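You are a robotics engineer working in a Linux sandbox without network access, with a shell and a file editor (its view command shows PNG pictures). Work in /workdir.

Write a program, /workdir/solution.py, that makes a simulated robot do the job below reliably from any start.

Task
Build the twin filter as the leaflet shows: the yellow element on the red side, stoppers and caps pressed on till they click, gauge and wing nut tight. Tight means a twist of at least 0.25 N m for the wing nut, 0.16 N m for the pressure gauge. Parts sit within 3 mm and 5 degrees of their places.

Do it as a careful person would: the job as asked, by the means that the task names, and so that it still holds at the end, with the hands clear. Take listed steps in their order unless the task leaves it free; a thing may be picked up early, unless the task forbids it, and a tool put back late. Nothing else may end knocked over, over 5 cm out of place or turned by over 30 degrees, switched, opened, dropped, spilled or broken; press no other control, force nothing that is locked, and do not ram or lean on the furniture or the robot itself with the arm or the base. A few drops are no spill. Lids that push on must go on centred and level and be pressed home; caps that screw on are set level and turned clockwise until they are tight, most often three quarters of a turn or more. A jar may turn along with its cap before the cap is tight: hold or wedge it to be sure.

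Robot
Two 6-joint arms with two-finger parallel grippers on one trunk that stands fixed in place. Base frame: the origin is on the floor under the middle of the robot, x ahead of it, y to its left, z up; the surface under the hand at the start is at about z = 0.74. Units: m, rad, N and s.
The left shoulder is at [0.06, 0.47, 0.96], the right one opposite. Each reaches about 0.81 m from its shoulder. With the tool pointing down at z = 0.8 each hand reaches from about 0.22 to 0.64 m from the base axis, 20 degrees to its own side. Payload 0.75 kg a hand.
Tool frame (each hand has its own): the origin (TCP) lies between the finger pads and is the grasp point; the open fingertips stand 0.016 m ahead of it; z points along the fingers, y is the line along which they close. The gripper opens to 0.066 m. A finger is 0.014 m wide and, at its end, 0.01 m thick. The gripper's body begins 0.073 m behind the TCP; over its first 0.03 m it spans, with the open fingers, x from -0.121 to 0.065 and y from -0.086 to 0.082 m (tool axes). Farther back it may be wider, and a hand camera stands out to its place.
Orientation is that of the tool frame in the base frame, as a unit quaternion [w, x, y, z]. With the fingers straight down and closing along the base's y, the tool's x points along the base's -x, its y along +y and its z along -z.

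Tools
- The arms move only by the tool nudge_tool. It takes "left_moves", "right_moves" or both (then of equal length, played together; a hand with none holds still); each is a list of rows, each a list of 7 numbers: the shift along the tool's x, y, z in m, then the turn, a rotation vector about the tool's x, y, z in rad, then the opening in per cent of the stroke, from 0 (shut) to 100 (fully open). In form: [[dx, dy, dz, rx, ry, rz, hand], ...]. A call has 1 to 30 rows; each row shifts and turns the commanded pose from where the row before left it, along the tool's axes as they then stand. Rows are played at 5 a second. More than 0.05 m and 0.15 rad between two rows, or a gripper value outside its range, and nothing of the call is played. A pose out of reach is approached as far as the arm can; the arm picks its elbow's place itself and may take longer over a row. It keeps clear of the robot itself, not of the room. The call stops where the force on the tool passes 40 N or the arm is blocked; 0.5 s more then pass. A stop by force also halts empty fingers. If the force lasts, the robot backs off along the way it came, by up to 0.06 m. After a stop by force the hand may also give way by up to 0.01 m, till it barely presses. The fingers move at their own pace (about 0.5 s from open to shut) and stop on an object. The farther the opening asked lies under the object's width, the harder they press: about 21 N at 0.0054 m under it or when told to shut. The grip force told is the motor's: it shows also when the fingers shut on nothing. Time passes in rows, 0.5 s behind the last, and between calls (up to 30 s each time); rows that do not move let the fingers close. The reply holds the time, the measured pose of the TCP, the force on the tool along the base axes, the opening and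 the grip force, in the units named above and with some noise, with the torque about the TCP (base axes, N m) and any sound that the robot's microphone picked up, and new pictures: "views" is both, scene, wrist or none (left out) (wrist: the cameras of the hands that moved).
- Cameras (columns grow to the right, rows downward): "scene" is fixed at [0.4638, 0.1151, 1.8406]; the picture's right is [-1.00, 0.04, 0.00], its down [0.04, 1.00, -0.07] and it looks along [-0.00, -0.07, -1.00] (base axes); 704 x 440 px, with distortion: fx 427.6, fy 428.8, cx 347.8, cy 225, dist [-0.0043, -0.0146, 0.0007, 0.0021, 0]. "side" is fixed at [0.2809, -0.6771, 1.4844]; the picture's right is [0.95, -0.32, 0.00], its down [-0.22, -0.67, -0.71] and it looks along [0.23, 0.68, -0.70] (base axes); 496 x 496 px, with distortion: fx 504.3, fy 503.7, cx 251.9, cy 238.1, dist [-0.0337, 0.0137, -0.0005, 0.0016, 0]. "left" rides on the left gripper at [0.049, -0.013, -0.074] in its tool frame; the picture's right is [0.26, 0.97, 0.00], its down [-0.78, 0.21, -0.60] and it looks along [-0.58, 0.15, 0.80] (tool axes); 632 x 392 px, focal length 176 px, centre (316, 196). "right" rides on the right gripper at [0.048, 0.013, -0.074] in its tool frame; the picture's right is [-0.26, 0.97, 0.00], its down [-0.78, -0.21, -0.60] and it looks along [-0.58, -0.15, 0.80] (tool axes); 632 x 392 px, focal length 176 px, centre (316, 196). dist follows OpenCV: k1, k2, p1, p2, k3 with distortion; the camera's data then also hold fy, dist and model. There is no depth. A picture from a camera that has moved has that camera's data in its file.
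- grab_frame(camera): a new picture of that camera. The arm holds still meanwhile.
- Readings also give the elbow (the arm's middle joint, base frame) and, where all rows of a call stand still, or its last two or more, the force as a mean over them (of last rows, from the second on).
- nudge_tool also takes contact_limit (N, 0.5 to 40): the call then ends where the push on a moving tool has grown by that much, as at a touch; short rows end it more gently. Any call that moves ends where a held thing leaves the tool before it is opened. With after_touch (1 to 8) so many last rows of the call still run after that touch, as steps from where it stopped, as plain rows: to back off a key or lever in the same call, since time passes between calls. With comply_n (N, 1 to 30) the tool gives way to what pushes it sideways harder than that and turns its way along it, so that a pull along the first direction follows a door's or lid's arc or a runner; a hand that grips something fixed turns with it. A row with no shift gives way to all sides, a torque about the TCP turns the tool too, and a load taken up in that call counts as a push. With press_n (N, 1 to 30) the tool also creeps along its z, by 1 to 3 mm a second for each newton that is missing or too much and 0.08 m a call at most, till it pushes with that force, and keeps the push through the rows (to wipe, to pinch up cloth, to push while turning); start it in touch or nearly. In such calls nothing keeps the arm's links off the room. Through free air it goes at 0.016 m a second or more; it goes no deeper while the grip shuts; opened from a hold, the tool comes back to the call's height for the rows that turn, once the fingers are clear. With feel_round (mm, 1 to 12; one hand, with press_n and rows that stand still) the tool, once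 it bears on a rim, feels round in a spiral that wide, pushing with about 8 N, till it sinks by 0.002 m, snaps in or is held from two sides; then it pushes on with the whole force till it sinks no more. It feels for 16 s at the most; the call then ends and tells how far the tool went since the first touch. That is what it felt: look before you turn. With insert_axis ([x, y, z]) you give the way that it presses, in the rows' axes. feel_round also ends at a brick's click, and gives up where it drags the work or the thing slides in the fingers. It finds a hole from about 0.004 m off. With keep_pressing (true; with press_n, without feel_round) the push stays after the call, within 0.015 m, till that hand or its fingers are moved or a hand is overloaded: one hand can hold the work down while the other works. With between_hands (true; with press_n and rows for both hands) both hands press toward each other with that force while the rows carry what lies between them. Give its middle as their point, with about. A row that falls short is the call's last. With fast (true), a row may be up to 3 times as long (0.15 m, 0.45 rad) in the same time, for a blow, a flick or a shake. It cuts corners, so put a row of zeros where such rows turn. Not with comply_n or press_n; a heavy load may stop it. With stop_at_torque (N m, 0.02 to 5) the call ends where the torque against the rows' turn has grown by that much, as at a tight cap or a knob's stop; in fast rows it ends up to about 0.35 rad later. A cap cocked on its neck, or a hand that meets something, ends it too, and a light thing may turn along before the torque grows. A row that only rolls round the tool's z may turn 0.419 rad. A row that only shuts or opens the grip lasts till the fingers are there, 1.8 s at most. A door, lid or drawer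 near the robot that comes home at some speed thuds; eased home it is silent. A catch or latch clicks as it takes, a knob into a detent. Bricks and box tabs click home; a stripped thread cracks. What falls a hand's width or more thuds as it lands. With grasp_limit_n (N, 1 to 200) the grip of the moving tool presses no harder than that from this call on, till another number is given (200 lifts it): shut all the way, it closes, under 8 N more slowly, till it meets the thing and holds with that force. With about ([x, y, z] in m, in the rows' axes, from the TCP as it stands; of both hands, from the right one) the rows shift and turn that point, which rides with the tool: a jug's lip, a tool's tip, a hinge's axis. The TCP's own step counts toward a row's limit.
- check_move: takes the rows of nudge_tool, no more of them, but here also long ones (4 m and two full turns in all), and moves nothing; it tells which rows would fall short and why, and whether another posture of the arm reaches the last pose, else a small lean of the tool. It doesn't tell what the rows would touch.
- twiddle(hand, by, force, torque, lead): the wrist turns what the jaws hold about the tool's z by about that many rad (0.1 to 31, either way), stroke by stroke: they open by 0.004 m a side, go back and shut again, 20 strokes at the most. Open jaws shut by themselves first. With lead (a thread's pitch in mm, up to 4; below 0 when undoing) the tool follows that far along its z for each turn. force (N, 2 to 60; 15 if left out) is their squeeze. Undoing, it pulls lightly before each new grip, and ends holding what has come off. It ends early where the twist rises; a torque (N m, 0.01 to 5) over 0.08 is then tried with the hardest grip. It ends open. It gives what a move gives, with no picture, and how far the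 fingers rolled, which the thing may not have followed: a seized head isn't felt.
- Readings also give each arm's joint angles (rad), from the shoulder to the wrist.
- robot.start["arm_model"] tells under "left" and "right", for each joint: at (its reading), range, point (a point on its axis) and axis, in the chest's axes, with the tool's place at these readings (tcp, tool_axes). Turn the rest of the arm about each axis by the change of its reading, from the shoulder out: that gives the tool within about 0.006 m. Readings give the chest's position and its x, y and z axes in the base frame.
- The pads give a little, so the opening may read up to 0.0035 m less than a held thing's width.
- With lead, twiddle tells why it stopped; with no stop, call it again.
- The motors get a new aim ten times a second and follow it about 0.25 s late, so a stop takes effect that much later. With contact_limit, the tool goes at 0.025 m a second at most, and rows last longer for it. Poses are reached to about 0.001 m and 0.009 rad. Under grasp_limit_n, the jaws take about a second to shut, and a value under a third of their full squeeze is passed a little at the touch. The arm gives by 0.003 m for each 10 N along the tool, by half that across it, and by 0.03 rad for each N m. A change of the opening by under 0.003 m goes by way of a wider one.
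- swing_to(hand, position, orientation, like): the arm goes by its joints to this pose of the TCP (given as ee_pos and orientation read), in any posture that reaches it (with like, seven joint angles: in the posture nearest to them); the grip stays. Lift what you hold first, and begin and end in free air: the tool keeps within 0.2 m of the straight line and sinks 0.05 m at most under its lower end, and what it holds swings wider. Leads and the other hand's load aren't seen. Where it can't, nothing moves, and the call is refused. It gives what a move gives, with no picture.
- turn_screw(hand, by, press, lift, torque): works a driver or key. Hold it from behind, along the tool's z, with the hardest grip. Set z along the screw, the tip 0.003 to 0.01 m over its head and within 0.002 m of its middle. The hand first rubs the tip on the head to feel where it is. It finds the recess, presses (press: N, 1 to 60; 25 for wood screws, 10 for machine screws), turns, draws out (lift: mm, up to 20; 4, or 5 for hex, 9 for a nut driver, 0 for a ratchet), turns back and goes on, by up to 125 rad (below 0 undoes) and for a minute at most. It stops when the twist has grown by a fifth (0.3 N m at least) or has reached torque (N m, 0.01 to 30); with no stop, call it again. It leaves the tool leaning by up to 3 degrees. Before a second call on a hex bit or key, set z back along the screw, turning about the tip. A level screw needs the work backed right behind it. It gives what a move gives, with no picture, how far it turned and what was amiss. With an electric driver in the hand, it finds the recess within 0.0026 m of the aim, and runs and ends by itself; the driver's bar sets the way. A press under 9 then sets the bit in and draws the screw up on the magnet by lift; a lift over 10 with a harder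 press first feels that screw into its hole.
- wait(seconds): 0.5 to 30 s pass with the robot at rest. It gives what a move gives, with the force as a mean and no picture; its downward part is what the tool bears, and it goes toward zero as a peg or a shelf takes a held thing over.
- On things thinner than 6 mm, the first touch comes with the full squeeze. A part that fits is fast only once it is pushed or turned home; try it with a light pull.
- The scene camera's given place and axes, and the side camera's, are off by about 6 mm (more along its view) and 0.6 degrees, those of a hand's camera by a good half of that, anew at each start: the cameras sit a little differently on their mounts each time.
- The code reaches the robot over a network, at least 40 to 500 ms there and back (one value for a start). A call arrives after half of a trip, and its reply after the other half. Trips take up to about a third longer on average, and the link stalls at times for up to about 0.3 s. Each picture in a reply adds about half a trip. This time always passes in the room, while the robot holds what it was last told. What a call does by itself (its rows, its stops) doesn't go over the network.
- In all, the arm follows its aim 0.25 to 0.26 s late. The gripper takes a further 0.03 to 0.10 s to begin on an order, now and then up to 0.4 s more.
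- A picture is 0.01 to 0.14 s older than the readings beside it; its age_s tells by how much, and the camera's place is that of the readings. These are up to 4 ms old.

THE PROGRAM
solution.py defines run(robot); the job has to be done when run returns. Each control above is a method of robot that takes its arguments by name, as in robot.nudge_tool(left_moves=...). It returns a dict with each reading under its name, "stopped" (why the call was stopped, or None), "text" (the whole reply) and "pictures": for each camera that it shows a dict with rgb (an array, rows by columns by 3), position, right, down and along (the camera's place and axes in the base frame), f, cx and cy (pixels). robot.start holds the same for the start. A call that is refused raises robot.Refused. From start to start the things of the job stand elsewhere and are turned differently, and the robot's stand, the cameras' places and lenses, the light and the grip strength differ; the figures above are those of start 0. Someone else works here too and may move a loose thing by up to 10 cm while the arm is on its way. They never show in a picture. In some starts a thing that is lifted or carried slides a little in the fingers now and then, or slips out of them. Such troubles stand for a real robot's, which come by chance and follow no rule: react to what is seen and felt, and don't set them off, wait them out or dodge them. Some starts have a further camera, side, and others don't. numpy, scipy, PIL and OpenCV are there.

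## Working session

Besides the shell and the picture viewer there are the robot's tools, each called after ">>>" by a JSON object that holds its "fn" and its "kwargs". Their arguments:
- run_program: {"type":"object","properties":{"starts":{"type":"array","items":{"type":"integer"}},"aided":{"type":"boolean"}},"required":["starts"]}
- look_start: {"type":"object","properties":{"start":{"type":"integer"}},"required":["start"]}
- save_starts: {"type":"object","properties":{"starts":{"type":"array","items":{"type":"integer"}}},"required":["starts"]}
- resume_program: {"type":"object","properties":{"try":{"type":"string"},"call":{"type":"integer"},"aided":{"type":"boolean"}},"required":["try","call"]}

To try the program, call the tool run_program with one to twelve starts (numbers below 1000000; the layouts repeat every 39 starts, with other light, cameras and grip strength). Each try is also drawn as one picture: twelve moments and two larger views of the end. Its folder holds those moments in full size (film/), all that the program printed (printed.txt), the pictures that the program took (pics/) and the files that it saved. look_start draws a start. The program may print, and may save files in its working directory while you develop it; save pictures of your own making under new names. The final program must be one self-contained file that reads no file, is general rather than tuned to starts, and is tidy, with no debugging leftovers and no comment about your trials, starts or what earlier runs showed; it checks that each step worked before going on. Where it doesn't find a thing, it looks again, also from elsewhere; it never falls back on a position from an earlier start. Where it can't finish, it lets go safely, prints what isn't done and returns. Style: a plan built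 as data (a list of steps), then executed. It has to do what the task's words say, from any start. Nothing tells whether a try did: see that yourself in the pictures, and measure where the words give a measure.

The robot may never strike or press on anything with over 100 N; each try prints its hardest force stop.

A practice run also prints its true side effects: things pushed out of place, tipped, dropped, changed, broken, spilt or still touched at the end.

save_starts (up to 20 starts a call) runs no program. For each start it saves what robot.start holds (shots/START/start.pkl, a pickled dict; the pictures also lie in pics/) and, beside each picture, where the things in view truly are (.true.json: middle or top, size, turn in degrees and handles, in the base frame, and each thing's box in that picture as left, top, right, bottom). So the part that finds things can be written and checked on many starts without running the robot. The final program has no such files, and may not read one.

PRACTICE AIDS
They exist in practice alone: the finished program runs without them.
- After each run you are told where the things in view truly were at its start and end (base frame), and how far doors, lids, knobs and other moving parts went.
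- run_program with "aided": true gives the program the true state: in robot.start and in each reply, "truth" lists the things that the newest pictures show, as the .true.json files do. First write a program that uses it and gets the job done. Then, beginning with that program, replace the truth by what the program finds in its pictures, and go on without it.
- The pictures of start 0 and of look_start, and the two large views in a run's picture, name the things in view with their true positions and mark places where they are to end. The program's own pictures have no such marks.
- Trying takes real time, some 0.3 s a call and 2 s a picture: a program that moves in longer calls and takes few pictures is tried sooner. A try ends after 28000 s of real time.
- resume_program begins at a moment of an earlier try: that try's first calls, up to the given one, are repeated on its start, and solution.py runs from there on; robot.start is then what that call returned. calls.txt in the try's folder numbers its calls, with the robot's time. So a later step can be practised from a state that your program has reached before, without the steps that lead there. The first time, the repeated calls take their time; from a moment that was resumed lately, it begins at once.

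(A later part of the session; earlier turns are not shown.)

```bash
cd /workdir; cat src/f_space.py src/g_calibration.py src/h_grasps.py
```

```text
from e_parts import *  #dev


# ---------------------------------------------------------------- free space

PLATFORM = Shape(slabs=[(box(-400, 185, -610, 610), 770, 836)], pitch=200)
FINGER_BALLS = ((13.8, 2.0, 2.2, 1.5, 6.5), (9, 3.1, 2.8, 0, 7.2), (4, 4.4, 3.5, -1, 7.6), (-2, 5.9, 4.4, -2, 8),
                (-9, 7.5, 5.5, -3.5, 8.5), (-18, 9.7, 7.2, -5.5, 9), (-29, 12.4, 9, -8, 10), (-41, 15, 11, -11, 17),
                (-52, 15.5, 12, -12, 19), (-64, 16, 13, -11, 11))
FINGER_COUNT = 6 * len(FINGER_BALLS)
JOINT_SWEEP = np.array([0.6, 0.6, 0.5, 0.25, 0.3, 0.2])


@lru_cache(None)
def hand_balls(side, opening_mm):
    """The hand as balls (x, y, z, radius) in the tool frame, those of the fingers first."""
    balls = [(x, sign * (opening_mm / 2 + y), z, radius) for z, y, radius, x0, x1 in FINGER_BALLS
             for x in np.linspace(x0, x1, 3) for sign in (-1, 1)]
    balls += [(x, y, -88, 21) for x in (-7, 7) for y in range(-72, 73, 24)]
    balls += [(x, y, -88, 21) for x in (-16, 16) for y in (-14, 14)]
    lens = -13 if side == "left" else 13
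    balls += [(53, lens, -82, 21), (35, lens, -92, 18), (-50, 0, -117, 24), (-93, 0, -125, 40)]
    balls += [(-3, 0, -122, 37), (0, 0, -160, 37), (0, 0, -200, 40)]
    return np.array(balls, float) * MM


def to_segment(points, start, end):
    """Distances of points (n, m, 3) from segments (n, 3)."""
    way, apart = (end - start)[:, None], points - start[:, None]
    share = ((apart * way).sum(2) / (way * way).sum(2)).clip(0, 1)
    return np.linalg.norm(apart - share[..., None] * way, axis=2)


class Space:
    """What the arm has to keep clear of: the table, the robot itself and the given bodies."""

    FAR = 0.04

    def __init__(self, arm, other, bodies):
        self.arm, self.other = arm, other.linkage.links(other.joints[None])
        self.bodies = [(shape, inverse(pose), apply(pose, shape.middle)) for shape, pose in bodies]
        self.bodies.append((PLATFORM, np.eye(4), PLATFORM.middle))

    def clearance(self, joints, opening, load=None):
        """The least gap for each joint vector; load is what the hand holds, as balls in the tool frame."""
        balls = hand_balls(self.arm.side, round(opening / MM))
        balls = balls if load is None else np.vstack([load, balls])
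        elbow, wrist, tool, _ = self.arm.linkage.links(joints)
        shoulder = np.broadcast_to(self.arm.linkage.shoulder, elbow.shape)
        hand = balls[:, :3] @ tool[:, :3, :3].transpose(0, 2, 1) + tool[:, None, :3, 3]
        outer, sizes = hand[:, :-3], balls[:-3, 3]
        limbs = ((elbow, wrist, 0.022), (shoulder, elbow, 0.04), (shoulder - UP * 0.12, shoulder, 0.075))
        gaps = 3 * np.min([(to_segment(outer, start, end) - sizes - radius).min(1) for start, end, radius in limbs], 0)
        forearm = wrist[:, None] + np.linspace(0.15, 1, 6)[:, None] * (elbow - wrist)[:, None]
        points, radii = np.concatenate([hand, forearm], 1), np.r_[balls[:, 3], [0.042] * 6]
        for start, end, radius in ((self.other[0], self.other[1], 0.06), (self.other[1], self.other[2][:, :3, 3], 0.14)):
            gaps = np.minimum(gaps, (to_segment(points[:, -13:], start, end) - radii[-13:] - radius).min(1))
        each = (points[..., 2] - TABLE - radii).clip(None, self.FAR).ravel()
        flat, radii = points.reshape(-1, 3), np.tile(radii, len(points))
        squares = (flat * flat).sum(1)
        for shape, back, middle in self.bodies:
            near = np.flatnonzero(squares - 2 * flat @ middle + middle @ middle < (shape.reach + radii + each) ** 2)
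            if len(near):
                each[near] = np.minimum(each[near], shape.distance(apply(back, flat[near])) - radii[near])
        return np.minimum(gaps, each.reshape(len(points), -1).min(1))

    @staticmethod
    def between(start, end, pitch):
        """Joint waypoints after start up to end, about pitch apart at the hand."""
        count = math.ceil(max(norm((end - start) * JOINT_SWEEP) / pitch, 1e-6))
        return start + (end - start) * np.arange(1, count + 1)[:, None] / count

    def passable(self, path, ends, opening, load, margin):
        """Whether the path keeps the margin; near its ends it may come as close as these do."""
        tools = self.arm.linkage.forward(np.vstack([ends, path]))[:, :3, 3]
        away = np.linalg.norm(tools[2:, None] - tools[:2], axis=2)
        needed = (self.clearance(ends, opening, load) - 1.5 * MM + away * margin / 0.12).min(1).clip(None, margin)
        return all((self.clearance(path[part], opening, load) >= needed[part]).all()
                   for part in (slice(None, None, 4), slice(None)))

    def route(self, goal, opening, load=None):
        """Joint waypoints from where the arm stands to the goal, round whatever is in the way."""
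        start, rng = self.arm.joints, np.random.default_rng(0)
        ends = np.array([start, goal])
        line = self.arm.line(self.arm.linkage.forward(goal))
        smooth = np.abs(np.diff(np.vstack([start, line, goal]), axis=0)).max() < 0.25
        if smooth and self.arm.room(line).min() > -0.03 and self.passable(line, ends, opening, load, 0.022):
            return line[::-3][::-1]
        stops = []
        for pose in self.arm.linkage.forward(ends):
            ways = [UP * 0.04, UP * 0.1, UP * 0.18, -0.05 * pose[:3, 2], UP * 0.05 - 0.1 * pose[:3, 2]]
            ways += list(UP * 0.1 + rng.normal(size=(6, 3)) * 0.05)
            stops += [self.arm.solve(shifted(pose, way)) for way in ways]
        for share in np.tile((0.0, 0.5, 1.0), 8):
            stops.append(start + share * (goal - start) - (0, rng.uniform(0, 0.9), 0, 0, 0, 0)
                         + rng.normal(size=6) * (0.1, 0.05, 0.3, 0.2, 0.3, 0.3))
        stops = np.array(stops)
        stops = stops[self.arm.room(stops) > 0]
        gaps = self.clearance(stops, opening, load)
        for margin in (0.022, 0.012, 0.005):
            path = self.search(np.vstack([ends, stops[gaps > margin / 2]]), opening, load, margin)
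            if path is not None:
                return path
        raise Trouble(f"the {self.arm.side} arm finds no free way")

    def search(self, stops, opening, load, margin):
        """The shortest chain of stops from the first to the second that keeps the margin."""
        costs, checked = np.linalg.norm((stops[:, None] - stops) * JOINT_SWEEP, axis=2) + 0.05, set()
        for _ in range(80):
            total, towards_goal = dijkstra(costs, indices=1, return_predecessors=True)
            if not np.isfinite(total[0]):
                break
            order = [0]
            while order[-1] != 1:
                order.append(towards_goal[order[-1]])
            legs = list(zip(order, order[1:]))
            for a, b in [leg for leg in legs if leg not in checked]:
                if not self.passable(self.between(stops[a], stops[b], 0.012), stops[:2], opening, load, margin):
                    costs[a, b] = costs[b, a] = np.inf
                    break
                checked.add((a, b))
            else:
                return np.vstack([self.between(stops[a], stops[b], 0.04) for a, b in legs])
        return None
from f_space import *  #dev


# ---------------------------------------------------------------- calibration

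class Calibration:
    """Finds how each arm and its camera truly sit, from pictures of the base in many postures.

    The unknowns are, for each arm, six joint offsets, the twist of the camera's mount and that of
    the arm's root; then the base's x, y and yaw.
    """

    def __init__(self, arms, base):
        self.arms, self.first = list(arms), base
        self.mounts = [arm.mount for arm in self.arms]
        each = np.r_[[2 * DEG] * 6, np.sqrt(np.r_[np.diag(spread(3.3, 0.3)), np.diag(spread((4, 4, 0.6), 0.35))])]
        self.firmness = np.diag(np.r_[each, each, 15 * MM, 15 * MM, 1.5 * DEG] ** -2.0)
        self.values, self.cov, self.views = np.zeros(39), np.linalg.inv(self.firmness), []

    @property
    def base(self):
        x, y, yaw = self.values[36:]
        return nudged(self.first, np.array([x, y, 0, 0, 0, yaw]))

    def rates(self, arm, joints):
        """How the seen base moves from the true one with the unknowns, and the scatter of a view."""
        tool, base = arm.linkage.forward(joints), self.base[:3, 3]
        from_tool, rows, at = lever(base - tool[:3, 3]), np.zeros((6, 39)), 18 * self.arms.index(arm)
        rows[:, at:at + 18] = np.hstack([from_tool @ arm.linkage.jacobian(joints),
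                                         lever(base - apply(tool, arm.mount[:3, 3])) @ np.kron(np.eye(2), tool[:3, :3]),
                                         lever(base - arm.linkage.shoulder)])
        rows[[0, 1, 5], [36, 37, 38]] = -1
        return rows, from_tool @ spread(0.45, 0.1) @ from_tool.T

    def doubt(self, arm):
        """The covariance of the base's pose as this arm's camera should see it now."""
        rows, scatter = self.rates(arm, arm.joints)
        return rows @ self.cov @ rows.T + scatter

    def gain(self, arm, joints):
        """How much a view from these joints would teach."""
        rows, scatter = self.rates(arm, joints)
        distance = norm(apply(arm.linkage.forward(joints), arm.mount[:3, 3]) - self.base[:3, 3])
        scatter = scatter + spread(2 * distance, 0.4 * distance)
        return np.linalg.slogdet(scatter + rows @ self.cov @ rows.T)[1] - np.linalg.slogdet(scatter)[1]

    def add(self, arm, fit):
        self.views.append((arm, arm.read, inverse(arm.pose @ arm.mount) @ fit.pose, fit.cov / 2))
        for turn in range(5):
            firmness, pull = self.firmness.copy(), -self.firmness @ self.values
            for seer, read, seen, cov in self.views:
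                rows, scatter = self.rates(seer, read + seer.offsets)
                miss = offset(seer.linkage.forward(read + seer.offsets) @ seer.mount @ seen, self.base)
                weight = np.linalg.inv(cov + scatter)
                weight = weight / max(1.0, miss @ weight @ miss / 15) if turn > 1 else weight
                firmness += rows.T @ weight @ rows
                pull += rows.T @ weight @ miss
            self.cov = np.linalg.inv(firmness)
            self.values += self.cov @ pull
            for each, mount, (offsets, camera, root) in zip(self.arms, self.mounts, self.values[:36].reshape(2, 3, 6)):
                each.offsets, each.mount = offsets.copy(), nudged(mount, camera)
                each.linkage = Linkage(nudged(each.nominal.root, root))
from g_calibration import *  #dev


# ---------------------------------------------------------------- choosing grasps

PAD = np.array([3.7, 0.0, 10.6]) * MM
TIP_CORNERS = np.array([[-4.2, 0, 5.2], [4.8, 0, 5.2]]) * MM
LEANS = np.arange(-180, 180, 10) * DEG
AZIMUTHS = np.arange(0, 360, 15) * DEG
GAPE = 13 * MM


@lru_cache(None)
def grasp_table(kind):
    """Tool poses in the part's frame, by grip, lean and azimuth, and each grip's width and cost."""
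    table = []
    for grip in kind.grips:
        azimuths = AZIMUTHS if kind.round else grip.azimuth + np.array([0, math.pi])
        axes = pointing(azimuths, LEANS[:, None])
        below = (-axes[..., 2, :] @ TIP_CORNERS.T).max(-1).clip(4.2 * MM)
        pads = turns(2, azimuths)[..., 0] * grip.along * MM + (grip.tips * MM + below)[..., None] * UP
        table.append(frames(pads - axes @ PAD, axes))
    return np.array(table)


@lru_cache(None)
def approach_table(kind):
    """The grasp table, with the hand tipped sideways for the grips that ask for it."""
    table = []
    for grip, tools in zip(kind.grips, grasp_table(kind)):
        axes = tools[..., :3, :3]
        tipping = Rotation.from_rotvec(np.cross(UP, axes[..., 1]).reshape(-1, 3) * grip.cant).as_matrix()
        tipped = tipping.reshape(axes.shape) @ axes
        table.append(frames(tools[..., :3, 3] + (axes - tipped) @ PAD, tipped))
    return np.array(table)


def levelled(kind, pose):
    """The same resting part, right way up if it is reversible, its y level if it is round."""
    if kind.reversible and pose[2, 2] < 0:
        pose = pose @ frame(UP * kind.height * MM, np.diag([1.0, -1, -1]))
    if kind.round and tilt(pose) > 1 * DEG:
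        pose = pose @ frame(axes=rot_z(heading(pose[2, :2])))
    return pose


def load_balls(kind, held):
    """A held part as balls in the tool frame."""
    points = kind.shape.points[::max(1, len(kind.shape.points) // 50)]
    return np.c_[apply(held, points), np.full(len(points), 3 * MM)]


def rate_stands(space, tools, opening, rises):
    """What it costs to have the tool at each pose and at these heights over it.

    Poses out of reach or in collision cost infinitely much; tight or awkward ones cost more.
    """
    arm, shape = space.arm, tools.shape[:-2]
    tools, costs = tools.reshape(-1, 4, 4), np.full(int(np.prod(shape)), np.inf)
    poses = np.repeat(tools[None], len(rises) + 1, 0)
    poses[1:, :, 2, 3] += np.array(rises)[:, None]
    joints = arm.solve(poses)
    room = arm.room(joints).min(0)
    good = np.flatnonzero((room > 0) & (tools[:, 2, 2] < 0.05) & (np.abs(np.diff(joints, axis=0)).max((0, 2)) < 1))
    if len(good):
        good = good[space.clearance(joints[0, good], opening) > -0.2 * MM]
    if len(good):
        gaps = space.clearance(joints[1:, good].reshape(-1, 6), opening).reshape(len(rises), -1).min(0)
        end = joints[0, good]
        awkward = (0.6 * np.arccos(-tools[good, 2, 2]) + 0.25 * end[:, 3] ** 2 + 0.03 * end[:, 5] ** 2
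                   + 1.5 * np.exp(-room[good] / 0.12) + 1.5 * np.exp(-(end[:, 4] - JOINT_LOW[4]) / 0.2))
        costs[good] = np.where(gaps > 1.2 * MM, awkward + 8 * np.exp(-gaps / (2.2 * MM)), np.inf)
    return costs.reshape(shape)


def gape(grip):
    return min(STROKE, grip.width * MM + GAPE)


def rate_picks(space, kind, pose):
    """The cost of each grasp of the table on a part that rests at this pose."""
    costs = []
    for grip, tools in zip(kind.grips, approach_table(kind)):
        top = (kind.height - grip.tips + 20) * MM
        costs.append(grip.cost + rate_stands(space, pose @ tools, gape(grip), (5 * MM, top / 2, top)))
    return np.array(costs)


def rate_placings(space, seat, spins, hand_in_part, width, mouth, slack=2 * MM):
    """Tool poses that hold a part on its seat, by how it is turned about the upright, and their costs."""
    seats = frames(seat[:3, 3], turns(2, spins) @ seat[:3, :3])
    tools = seats @ hand_in_part[..., None, :, :]
    top = mouth + 12 * MM
    raised = frames(tools[..., :3, 3] + UP * slack, tools[..., :3, :3])
    rises = np.linspace(5 * MM, top, math.ceil(top / 0.03) + 1)
    return tools, rate_stands(space, raised, min(STROKE, width + 8 * MM), rises)


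def rate_fittings(space, step, base, hand_in_part, width, slack=2 * MM):
    """The placings of a step; those for screwing cost less the farther the tool can turn from them."""
    spins = np.array([0, math.pi]) if step.kind is YOKE else AZIMUTHS
    tools, costs = rate_placings(space, base @ step.seat, spins, hand_in_part, width, step.mouths[0] * MM, slack)
    if step.way == "screw":
        costs = costs + 0.3 * (len(AZIMUTHS) // 2 - stroke_runs(space.arm, tools, costs))
    return tools, costs


def stroke_runs(arm, tools, costs):
    """For each spin, by how many steps the tool can go on clockwise from there, half a turn at most."""
    joints = arm.solve(tools)
    linked = np.isfinite(costs + np.roll(costs, 1, -1)) & (np.abs(joints - np.roll(joints, 1, -2)).max(-1) < 0.6)
    steps = np.array([np.roll(linked, step, -1) for step in range(len(AZIMUTHS) // 2)])
    return np.cumprod(steps, 0).sum(0)
```

```bash
cd /workdir; cat src/i_cell.py src/j_handling.py
```

```text
from h_grasps import *  #dev


# ---------------------------------------------------------------- the work place

PARKED = np.array([0.6, -0.6, 1.9, 0, 1.75, 0])
CLUTTER = Shape(slabs=[(box(150, 900, -900, 900), 700, 935)], pitch=300)
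LOOSE_THINGS = Shape(slabs=[(box(150, 900, -900, 900), 700, 865)], pitch=300)


def upright(pose):
    return frame((*pose[:2, 3], TABLE), rot_z(heading(pose[:3, 0])))


def turned_cov(pose, cov):
    """A twist covariance given along the pose's axes, along the base axes."""
    axes = np.kron(np.eye(2), pose[:3, :3])
    return axes @ cov @ axes.T


class Cell:
    """What the robot knows of its work place, and the moves and looks that keep it up to date."""

    def __init__(self, robot):
        self.robot = robot
        self.arms = [Arm(robot, side) for side in SIDES]
        self.base, self.calibration, self.fixtures, self.parts = None, None, [], []

    def other(self, arm):
        return self.arms[1 - self.arms.index(arm)]

    def bodies(self, skip=()):
        parts = [part for part in self.parts if part not in skip and all(part is not arm.part for arm in self.arms)]
        return [(BASE, self.base)] + self.fixtures + [(part.kind.shape, part.pose) for part in parts]

    def space(self, arm, skip=()):
        return Space(arm, self.other(arm), self.bodies(skip))

    def move_base(self, pose):
        self.base = upright(pose)
        for part in self.parts:
            if part.on_base is not None:
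                part.pose = self.base @ part.on_base

    def see_base(self, arm, picture):
        """Fits the base in a picture of this hand and takes that as its place; gives the fit's pose."""
        doubt, others = self.calibration.doubt(arm), self.screens(picture, BASE, self.base, arm)
        for slack, tries in ((spread((2, 2, 0.3), (0.1, 0.1, 0.8)), 600), (spread((10, 10, 0.5), (0.2, 0.2, 6)), 5000)):
            fit = locate(picture, BASE, self.base, doubt + slack, others, tries=tries)
            self.robot.say('  base %.2f %d' % (fit.score, fit.count), tw(offset(self.base, fit.pose)))  #dev
            if fit.score > 0.42:
                self.move_base(fit.pose)
                return fit.pose
        raise Lost("the base is not where it was")

    def go(self, arm, joints):
        load = load_balls(arm.part.kind, arm.held) if arm.part else None
        arm.follow(self.space(arm).route(joints, max(arm.opening, arm.jaws), load))

    def parked(self, arm):
        return PARKED * (-arm.signs[0], 1, 1, 1, 1, 1)

    def park(self, arm):
        if np.abs(arm.joints - self.parked(arm)).max() > 0.1:
            self.go(arm, self.parked(arm))

    def look(self, arm):
        """A picture from the hand's camera, placed by the calibration."""
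        arm.stay(views="wrist")
        picture = Picture(arm.reply["pictures"][arm.side])
        picture.pose = arm.pose @ arm.mount
        picture.screens = [(finger_shape(round(arm.opening * 500)), arm.pose)]
        return picture

    def screens(self, picture, shape, pose, arm=None):
        """The known bodies that may hide some of this one in the picture."""
        eye = picture.pose[:3, 3]
        bodies = self.bodies() + ([(arm.part.kind.shape, arm.pose @ arm.held)] if arm and arm.part else [])
        way, found = apply(pose, shape.middle) - eye, list(picture.screens)
        for other, other_pose in bodies:
            towards = apply(other_pose, other.middle) - eye
            angles = np.arcsin(np.clip([shape.reach / norm(way), other.reach / norm(towards)], 0, 1))
            itself = other is shape and norm(way - towards) < 0.6 * shape.reach
            if not itself and norm(turn_between(way, towards)) < angles.sum():
                found.append((other, other_pose))
        return found

    def calibrate(self, arm, count=8):
        """Shows the base to the hand's camera in the postures that teach the most."""
        calibration, rng, base = self.calibration, np.random.default_rng(0), self.base
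        origins = np.c_[base[:2, 3] + rng.uniform(-0.3, 0.3, (1500, 2)), rng.uniform(0.97, 1.06, 1500)]
        azimuths, rolls = rng.uniform(-math.pi, math.pi, (2, 1500))
        stands = arm.solve(frames(origins, pointing(azimuths, rng.uniform(0, 55 * DEG, 1500)) @ turns(2, rolls)))
        stands = stands[(arm.room(stands) > 0.1) & (np.abs(stands[:, 3]) < 1.3)]
        stands = stands[self.space(arm).clearance(stands, STROKE) > 0.02]
        marks = apply(base, np.array([(x, y, 25) for x in (-100, 0, 100) for y in (-50, 50)]) * MM)
        stands = [joints for joints in stands if self.sees(arm, joints, marks).sum() >= len(marks) - 1]
        taken = 0
        for attempt in range(min(2 * count, len(stands))):
            merits = [calibration.gain(arm, joints) - 0.6 * np.abs(joints - arm.joints).max() for joints in stands]
            self.go(arm, stands.pop(int(np.argmax(merits))))
            picture = self.look(arm)
            cov = 1.5 * calibration.doubt(arm) + spread(2, 0.4)
            fit = locate(picture, BASE, calibration.base, cov, picture.screens, tries=4000 if taken < 3 else 800)
            fit = refine([picture], BASE, fit.pose, fit.pose, spread(20, 5), picture.screens, (0.9, 0.6))
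            self.robot.say(arm.side, 'cal score %.2f %d' % (fit.score, fit.count), tw(offset(calibration.base, fit.pose)))  #dev
            if fit.score > 0.42:
                calibration.add(arm, fit)
                taken += 1
            if taken == count:
                return
        raise Trouble(f"the {arm.side} hand's camera does not see the base well enough")

    @staticmethod
    def sees(arm, joints, points):
        """Which of the points the hand's camera would see past its open fingers."""
        local = apply(inverse(arm.linkage.forward(joints)), points)
        seen = apply(inverse(arm.mount), local)
        inside = (np.abs(seen[:, :2]) < (1.5, 0.95) * seen[:, 2:]).all(1) & (seen[:, 2] > 0.05)
        return inside & ~finger_shape(33).hides(local, arm.mount[:3, 3])

    def overview(self, seed, count=3):
        """Pictures of the whole table from both hands; each seed gives other places to look from."""
        rng, pictures = np.random.default_rng(seed), []
        spots = np.mgrid[0.2:0.76:0.05, -0.65:0.66:0.05, TABLE:TABLE + 1].reshape(3, -1).T
        spots = spots[BASE.distance(apply(inverse(self.base), spots)) > 0.01]
        known = np.full(len(spots), 0.1)
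        for arm in self.arms:
            origins = rng.uniform((0.25, -0.1, 0.9), (0.62, 0.6, 1.02), (1200, 3)) * (1, -arm.signs[0], 1)
            azimuths, rolls = rng.uniform(-math.pi, math.pi, (2, 1200))
            stands = arm.solve(frames(origins, pointing(azimuths, rng.uniform(0, 55 * DEG, 1200)) @ turns(2, rolls)))
            stands = stands[(arm.room(stands) > 0.1) & (np.abs(stands[:, 3]) < 1.3)]
            space = Space(arm, self.other(arm), self.bodies() + [(LOOSE_THINGS, np.eye(4))])
            stands = stands[space.clearance(stands, STROKE) > 0.025]
            cameras = arm.linkage.forward(stands) @ arm.mount
            rays = spots - cameras[:, None, :3, 3]
            depths = (rays * cameras[:, None, :3, 2]).sum(2).clip(0.05)
            details = (0.25 / depths) ** 2 * (rays[..., 2] / np.linalg.norm(rays, axis=2)) ** 2
            details = details.clip(0, 1.5) * [self.sees(arm, joints, spots) for joints in stands]
            for _ in range(count):
                merits = np.log(known + details).mean(1) - 0.015 * np.abs(stands - arm.joints).max(1)
                best = int(np.argmax(merits))
                known, details[best] = known + details[best], 0
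                arm.jaws = STROKE
                arm.follow(space.route(stands[best], STROKE))
                pictures.append(self.look(arm))
            arm.follow(space.route(self.parked(arm), STROKE))
        return pictures

    def survey(self):
        """Finds the base and the fixtures from above and calibrates both arms on the base."""
        for arm in self.arms:
            arm.follow(Space.between(arm.joints, self.parked(arm), 0.04))
        picture = Picture(self.robot.grab_frame(camera="scene")["pictures"]["scene"])
        if "side" in self.robot.start["pictures"]: self.robot.grab_frame(camera="side")  #dev
        seen = scan(picture, BASE, (0.24, 0.66, -0.36, 0.36)).pose
        facing = (-120 * DEG, -60 * DEG)
        fixtures = [(shape, scan(picture, shape, area, facing, 4).pose) for shape, area in (
            (LEAFLET, (0.54, 0.88, -0.3, 0.3)), (BOARDS[0], (0.24, 0.56, 0.08, 0.48)), (BOARDS[1], (0.24, 0.56, -0.48, -0.08)))]
        self.base = upright(seen)
        self.fixtures = [(LEAFLET, upright(fixtures[0][1])), (CLUTTER, np.eye(4))]
        self.calibration = Calibration(self.arms, self.base)
        for arm in self.arms:
            self.calibrate(arm)
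            self.park(arm)
        self.base = self.calibration.base
        self.fixtures = [(shape, upright(self.base @ inverse(seen) @ pose)) for shape, pose in fixtures]
from i_cell import *  #dev


# ---------------------------------------------------------------- handling one part

SNUG, SLIPPED = spread((1.2, 0.6, 1.2), (0.7, 0.8, 0.7)), spread((4, 0.6, 4), (1.2, 10, 1.2))


def push(tool, held, force, twist=0.0):
    """The wrench at the TCP that presses a held part down, and twists it clockwise."""
    down = -UP * force
    return np.r_[down, np.cross(tool[:3, :3] @ held[:3, 3], down) - UP * twist]


class Hand:
    """Picks parts up with one arm, puts them down and fits them, watching with the hand's camera."""

    def __init__(self, cell, arm):
        self.cell, self.arm = cell, arm
        self.say = cell.robot.say  #dev

    def reach(self, pose):
        self.cell.go(self.arm, self.arm.solve(pose))

    # ---- picking up

    def choose_grasp(self, part, wanted, stay):
        """The cheapest grasp, given what each grip and lean will cost later; with stay, one near the hand."""
        part.pose = levelled(part.kind, part.pose)
        tools = part.pose @ approach_table(part.kind)
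        costs = rate_picks(self.cell.space(self.arm), part.kind, part.pose) + wanted[..., None]
        costs += 2 * stay * np.linalg.norm(tools[..., :3, :3] - self.arm.pose[:3, :3], axis=(-1, -2))
        if not np.isfinite(costs.min()):
            raise Trouble(f"the {part.kind.name} offers no grasp")
        best = np.unravel_index(costs.argmin(), costs.shape)
        self.say('  grasp', best[0], 'lean %.0f az %d cost %.1f' % (LEANS[best[1]] / DEG, best[2], costs[best]))  #dev
        return part.kind.grips[best[0]], tools[best], inverse(grasp_table(part.kind)[best])

    def sight(self, part):
        """Fits a loose part in a new picture; gives how far that moved it."""
        picture, shape, before = self.cell.look(self.arm), part.kind.shape, part.middle
        close = part.cov + spread((1.2, 1.2, 0.3), (0.2, 0.2, 0.1))
        wide = close + spread((4, 4, 2), (5, 5, 0.1 if part.kind.round and tilt(part.pose) < 0.3 else 5))
        fit, jumped = track(picture, shape, part.pose, close, wide, self.cell.screens(picture, shape, part.pose))
        self.say('  sight %.2f %d' % (fit.score, fit.count), jumped, tw(offset(part.pose, fit.pose)))  #dev
        if fit.score < 0.35:
            raise Lost(f"the {part.kind.name} is not where it was")
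        part.pose, part.cov = fit.pose, fit.cov + spread(0.4, 0.15)
        return norm(part.middle - before)

    def approach(self, part, wanted):
        """Brings the open hand just over the part, till two looks agree on where that is."""
        arm = self.arm
        for look in range(5):
            grip, tool, held = self.choose_grasp(part, wanted, stay=look > 0)
            arm.jaws = gape(grip)
            over = apply(part.pose, part.kind.shape.points)[:, 2].max() - apply(tool, PAD)[2] + 6 * MM
            stands = [shifted(tool, UP * (over + rise * MM)) for rise in ((7,) if look else (40, 28, 16))]
            joints = arm.solve(np.array(stands))
            usable = (arm.room(joints) > 0) & (self.cell.space(arm).clearance(joints, arm.jaws) > 3 * MM)
            self.reach(stands[usable.argmax() if usable.any() else -1])
            if self.sight(part) < 3 * MM and look:
                grip, tool, held = self.choose_grasp(part, wanted, stay=True)
                arm.jaws = gape(grip)
                self.reach(shifted(tool, UP * (over + 3 * MM)))
                arm.settle(shifted(tool, UP * (over + 3 * MM)), 1.5 * MM, PAD, 3)
                return grip, tool, held, over
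        raise Lost(f"the {part.kind.name} does not keep still")

    def take_hold(self, part, grip, tool, held):
        """Goes to the grasp from close by and shuts the jaws on the part."""
        arm = self.arm
        for sink in (-2, 0, 1.5, 3):
            arm.glide(shifted(tool, -UP * sink * MM), free=False)
            short = arm.pose[2, 3] - tool[2, 3]
            if sink >= 0 and short < 0.8 * MM:
                break
        self.say('  at grasp', sink, tw(offset(tool, arm.pose)))  #dev
        if short > 4 * MM:
            raise Lost(f"the fingers met something over the {part.kind.name}")
        miss = inverse(arm.pose) @ tool
        arm.grip(0, grasp_limit_n=200)
        arm.stay(2)
        self.say('  gripped %.1f force %.1f' % (arm.opening * 1e3, arm.reply[arm.side + '_grasp_force']))  #dev
        if not -5 < arm.opening / MM - grip.width < 2:
            arm.grip(gape(grip))
            raise Lost(f"the jaws did not close on the {part.kind.name}")
        in_plane = offset(frame(PAD), miss @ frame(PAD)) * (1, 0, 1, 0, 1, 0)
        arm.part, arm.held = part, nudged(frame(PAD), in_plane) @ frame(-PAD) @ held
        arm.grasp = arm.held

    def pick(self, part, wanted):
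        grip, tool, held, over = self.approach(part, wanted)
        self.take_hold(part, grip, tool, held)
        part.on_base = None
        self.arm.lift(over + 15 * MM)
        self.see_held(self.cell.look(self.arm))

    def see_held(self, picture):
        """Fits the held part in the picture, as it may have slid in the fingers."""
        arm, about_pad = self.arm, lever(self.arm.grasp[:3, 3] - PAD)
        close, wide = (turned_cov(arm.pose, about_pad @ cov @ about_pad.T) for cov in (SNUG, SLIPPED))
        fit, slid = track(picture, arm.part.kind.shape, arm.pose @ arm.grasp, close, wide, picture.screens)
        self.say('  held %.2f %d' % (fit.score, fit.count), slid and 'SLID', tw(offset(arm.grasp, inverse(arm.pose) @ fit.pose)), 'op %.1f' % (arm.opening * 1e3))  #dev
        if fit.score < 0.35:
            raise Lost(f"the {arm.part.kind.name} does not sit in the fingers as it should")
        arm.held = inverse(arm.pose) @ fit.pose
        if slid:
            arm.grasp = arm.held

    # ---- setting down

    def goal(self, seat, height):
        """The tool pose that holds the part at that height over the seat."""
        now = self.arm.pose @ self.arm.held
        axes = rot(turn_between(now[:3, 2], seat[:3, 2])) @ now[:3, :3]
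        if self.arm.part.kind is YOKE:
            axes = max((seat[:3, :3], seat[:3, :3] @ rot_z(math.pi)), key=lambda way: way[:, 0] @ now[:3, 0])
        return frame(seat[:3, 3] + UP * height, axes) @ inverse(self.arm.held)

    def height(self, seat):
        return (self.arm.pose @ self.arm.held)[2, 3] - seat[2, 3]

    def lower(self, seat, start, end):
        """Lowers the part in small steps till it is held up; gives the height it got to."""
        for aim in np.r_[np.arange(start, end + MM, -3 * MM), end]:
            self.arm.glide(self.goal(seat, aim), free=False)
            self.log(seat, 'to %.0f' % (aim * 1e3))  #dev
            if self.height(seat) > aim + 5.5 * MM:
                break
        return self.height(seat)

    def let_go(self):
        """Eases off and opens the jaws; the part stays where it was held."""
        arm = self.arm
        arm.follow([arm.joints], free=False)
        arm.part.pose, arm.part.cov = arm.pose @ arm.held, spread(2, 1)
        arm.part = None
        arm.grip(arm.opening + 11 * MM)

    def put_down(self, pose):
        """Sets the held part on the table at this pose."""
        part = self.arm.part
        self.reach(shifted(pose, UP * 0.02) @ inverse(self.arm.held))
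        self.see_held(self.cell.look(self.arm))
        self.arm.glide(self.goal(pose, 10 * MM))
        self.lower(pose, 5 * MM, -3 * MM)
        self.let_go()
        part.pose, part.cov = shifted(pose, (part.pose - pose)[:3, 3] * (1, 1, 0)), spread((3, 3, 0.5), (0.5, 0.5, 2))
        self.withdraw(part)

    def withdraw(self, part):
        self.arm.lift(apply(part.pose, part.kind.shape.points)[:, 2].max() - apply(self.arm.pose, PAD)[2] + 0.02)

    # ---- fitting on the base

    def see_seat(self, step):
        """Looks at the held part and at what it goes on; gives the seat's pose."""
        cell, picture = self.cell, self.cell.look(self.arm)
        self.see_held(picture)
        base = cell.see_base(self.arm, picture)
        seat = base @ step.seat
        for below in cell.parts:
            if below.kind is step.onto and below.on_base is not None and abs(below.on_base - step.seat)[0, 3] < 0.01:
                pose, shape = base @ below.on_base, below.kind.shape
                fit = locate(picture, shape, pose, spread((1, 1, 0.7), (0.8, 0.8, 0.1)),
                             cell.screens(picture, shape, pose, self.arm), tries=400)
                self.say('  onto %.2f %d' % (fit.score, fit.count), tw(offset(seat, fit.pose @ inverse(pose) @ seat)))  #dev
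                if fit.score > 0.35:
                    seat = fit.pose @ inverse(pose) @ seat
        return seat

    def bring(self, step):
        """Carries the held part to just over its seat."""
        arm, space = self.arm, self.cell.space(self.arm)
        for slack in (2 * MM, 5 * MM):
            tools, costs = rate_fittings(space, step, self.cell.base, inverse(arm.held), arm.opening, slack)
            if np.isfinite(costs.min()):
                return self.reach(shifted(tools[costs.argmin()], UP * (step.mouths[0] + 12) * MM))
        raise Trouble(f"the {step.kind.name} cannot be fitted as it is held")

    def line_up(self, step, height, aside):
        """Centres the part at that height over its seat, shifted aside; gives that shifted seat."""
        for look in range(7):
            seat = shifted(self.see_seat(step), aside)
            miss = offset(self.arm.pose @ self.arm.held, self.goal(seat, height) @ self.arm.held)
            self.log(seat, 'hover')  #dev
            sideways = norm(miss[:2]) + 0.5 * step.kind.shape.reach * abs(miss[5])
            if (look and sideways < (0.5 + 0.1 * look) * MM and abs(miss[2]) < 3 * MM) or look == 6:
                return seat
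            self.arm.glide(self.goal(seat, height + 2 * MM * (sideways > 2 * MM)))

    def insert(self, step):
        """Brings the part down to where it rests by itself; where it catches, lifts it and tries again."""
        for index, mouth in enumerate(step.mouths):
            last = index == len(step.mouths) - 1
            floor = step.rest if last else max(step.mouths[index + 1] + 6, mouth - 20)
            for attempt in range(7):
                aside = rot_z(2.4 * attempt)[:, 0] * 0.45 * MM * math.sqrt(max(0, attempt - 1))
                seat = self.line_up(step, (mouth + 4) * MM, aside)
                height = self.lower(seat, mouth * MM, (floor - 4 * last) * MM) / MM
                if height < min(floor + 4, (floor + mouth) / 2):
                    break
                self.say('  STUCK')  #dev
                self.arm.glide(self.goal(seat, (mouth + 5) * MM), free=False)
            else:
                raise Trouble(f"the {step.kind.name} does not go on")
        return seat

    def press(self, seat, heard):
        """Presses harder and harder till the part clicks; heard counts the sounds that came before."""
        arm, tool = self.arm, self.goal(seat, self.height(seat))
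        for force in range(6, 25, 3):
            arm.follow([arm.solve(tool)], wrench=push(tool, arm.held, force))
            self.log(seat, 'F %d' % force)  #dev
            if any("snap" in sound or "click" in sound for sound in arm.heard[heard:]):
                return
        if self.height(seat) > 2.5 * MM:
            raise Trouble(f"the {arm.part.kind.name} does not click")
```

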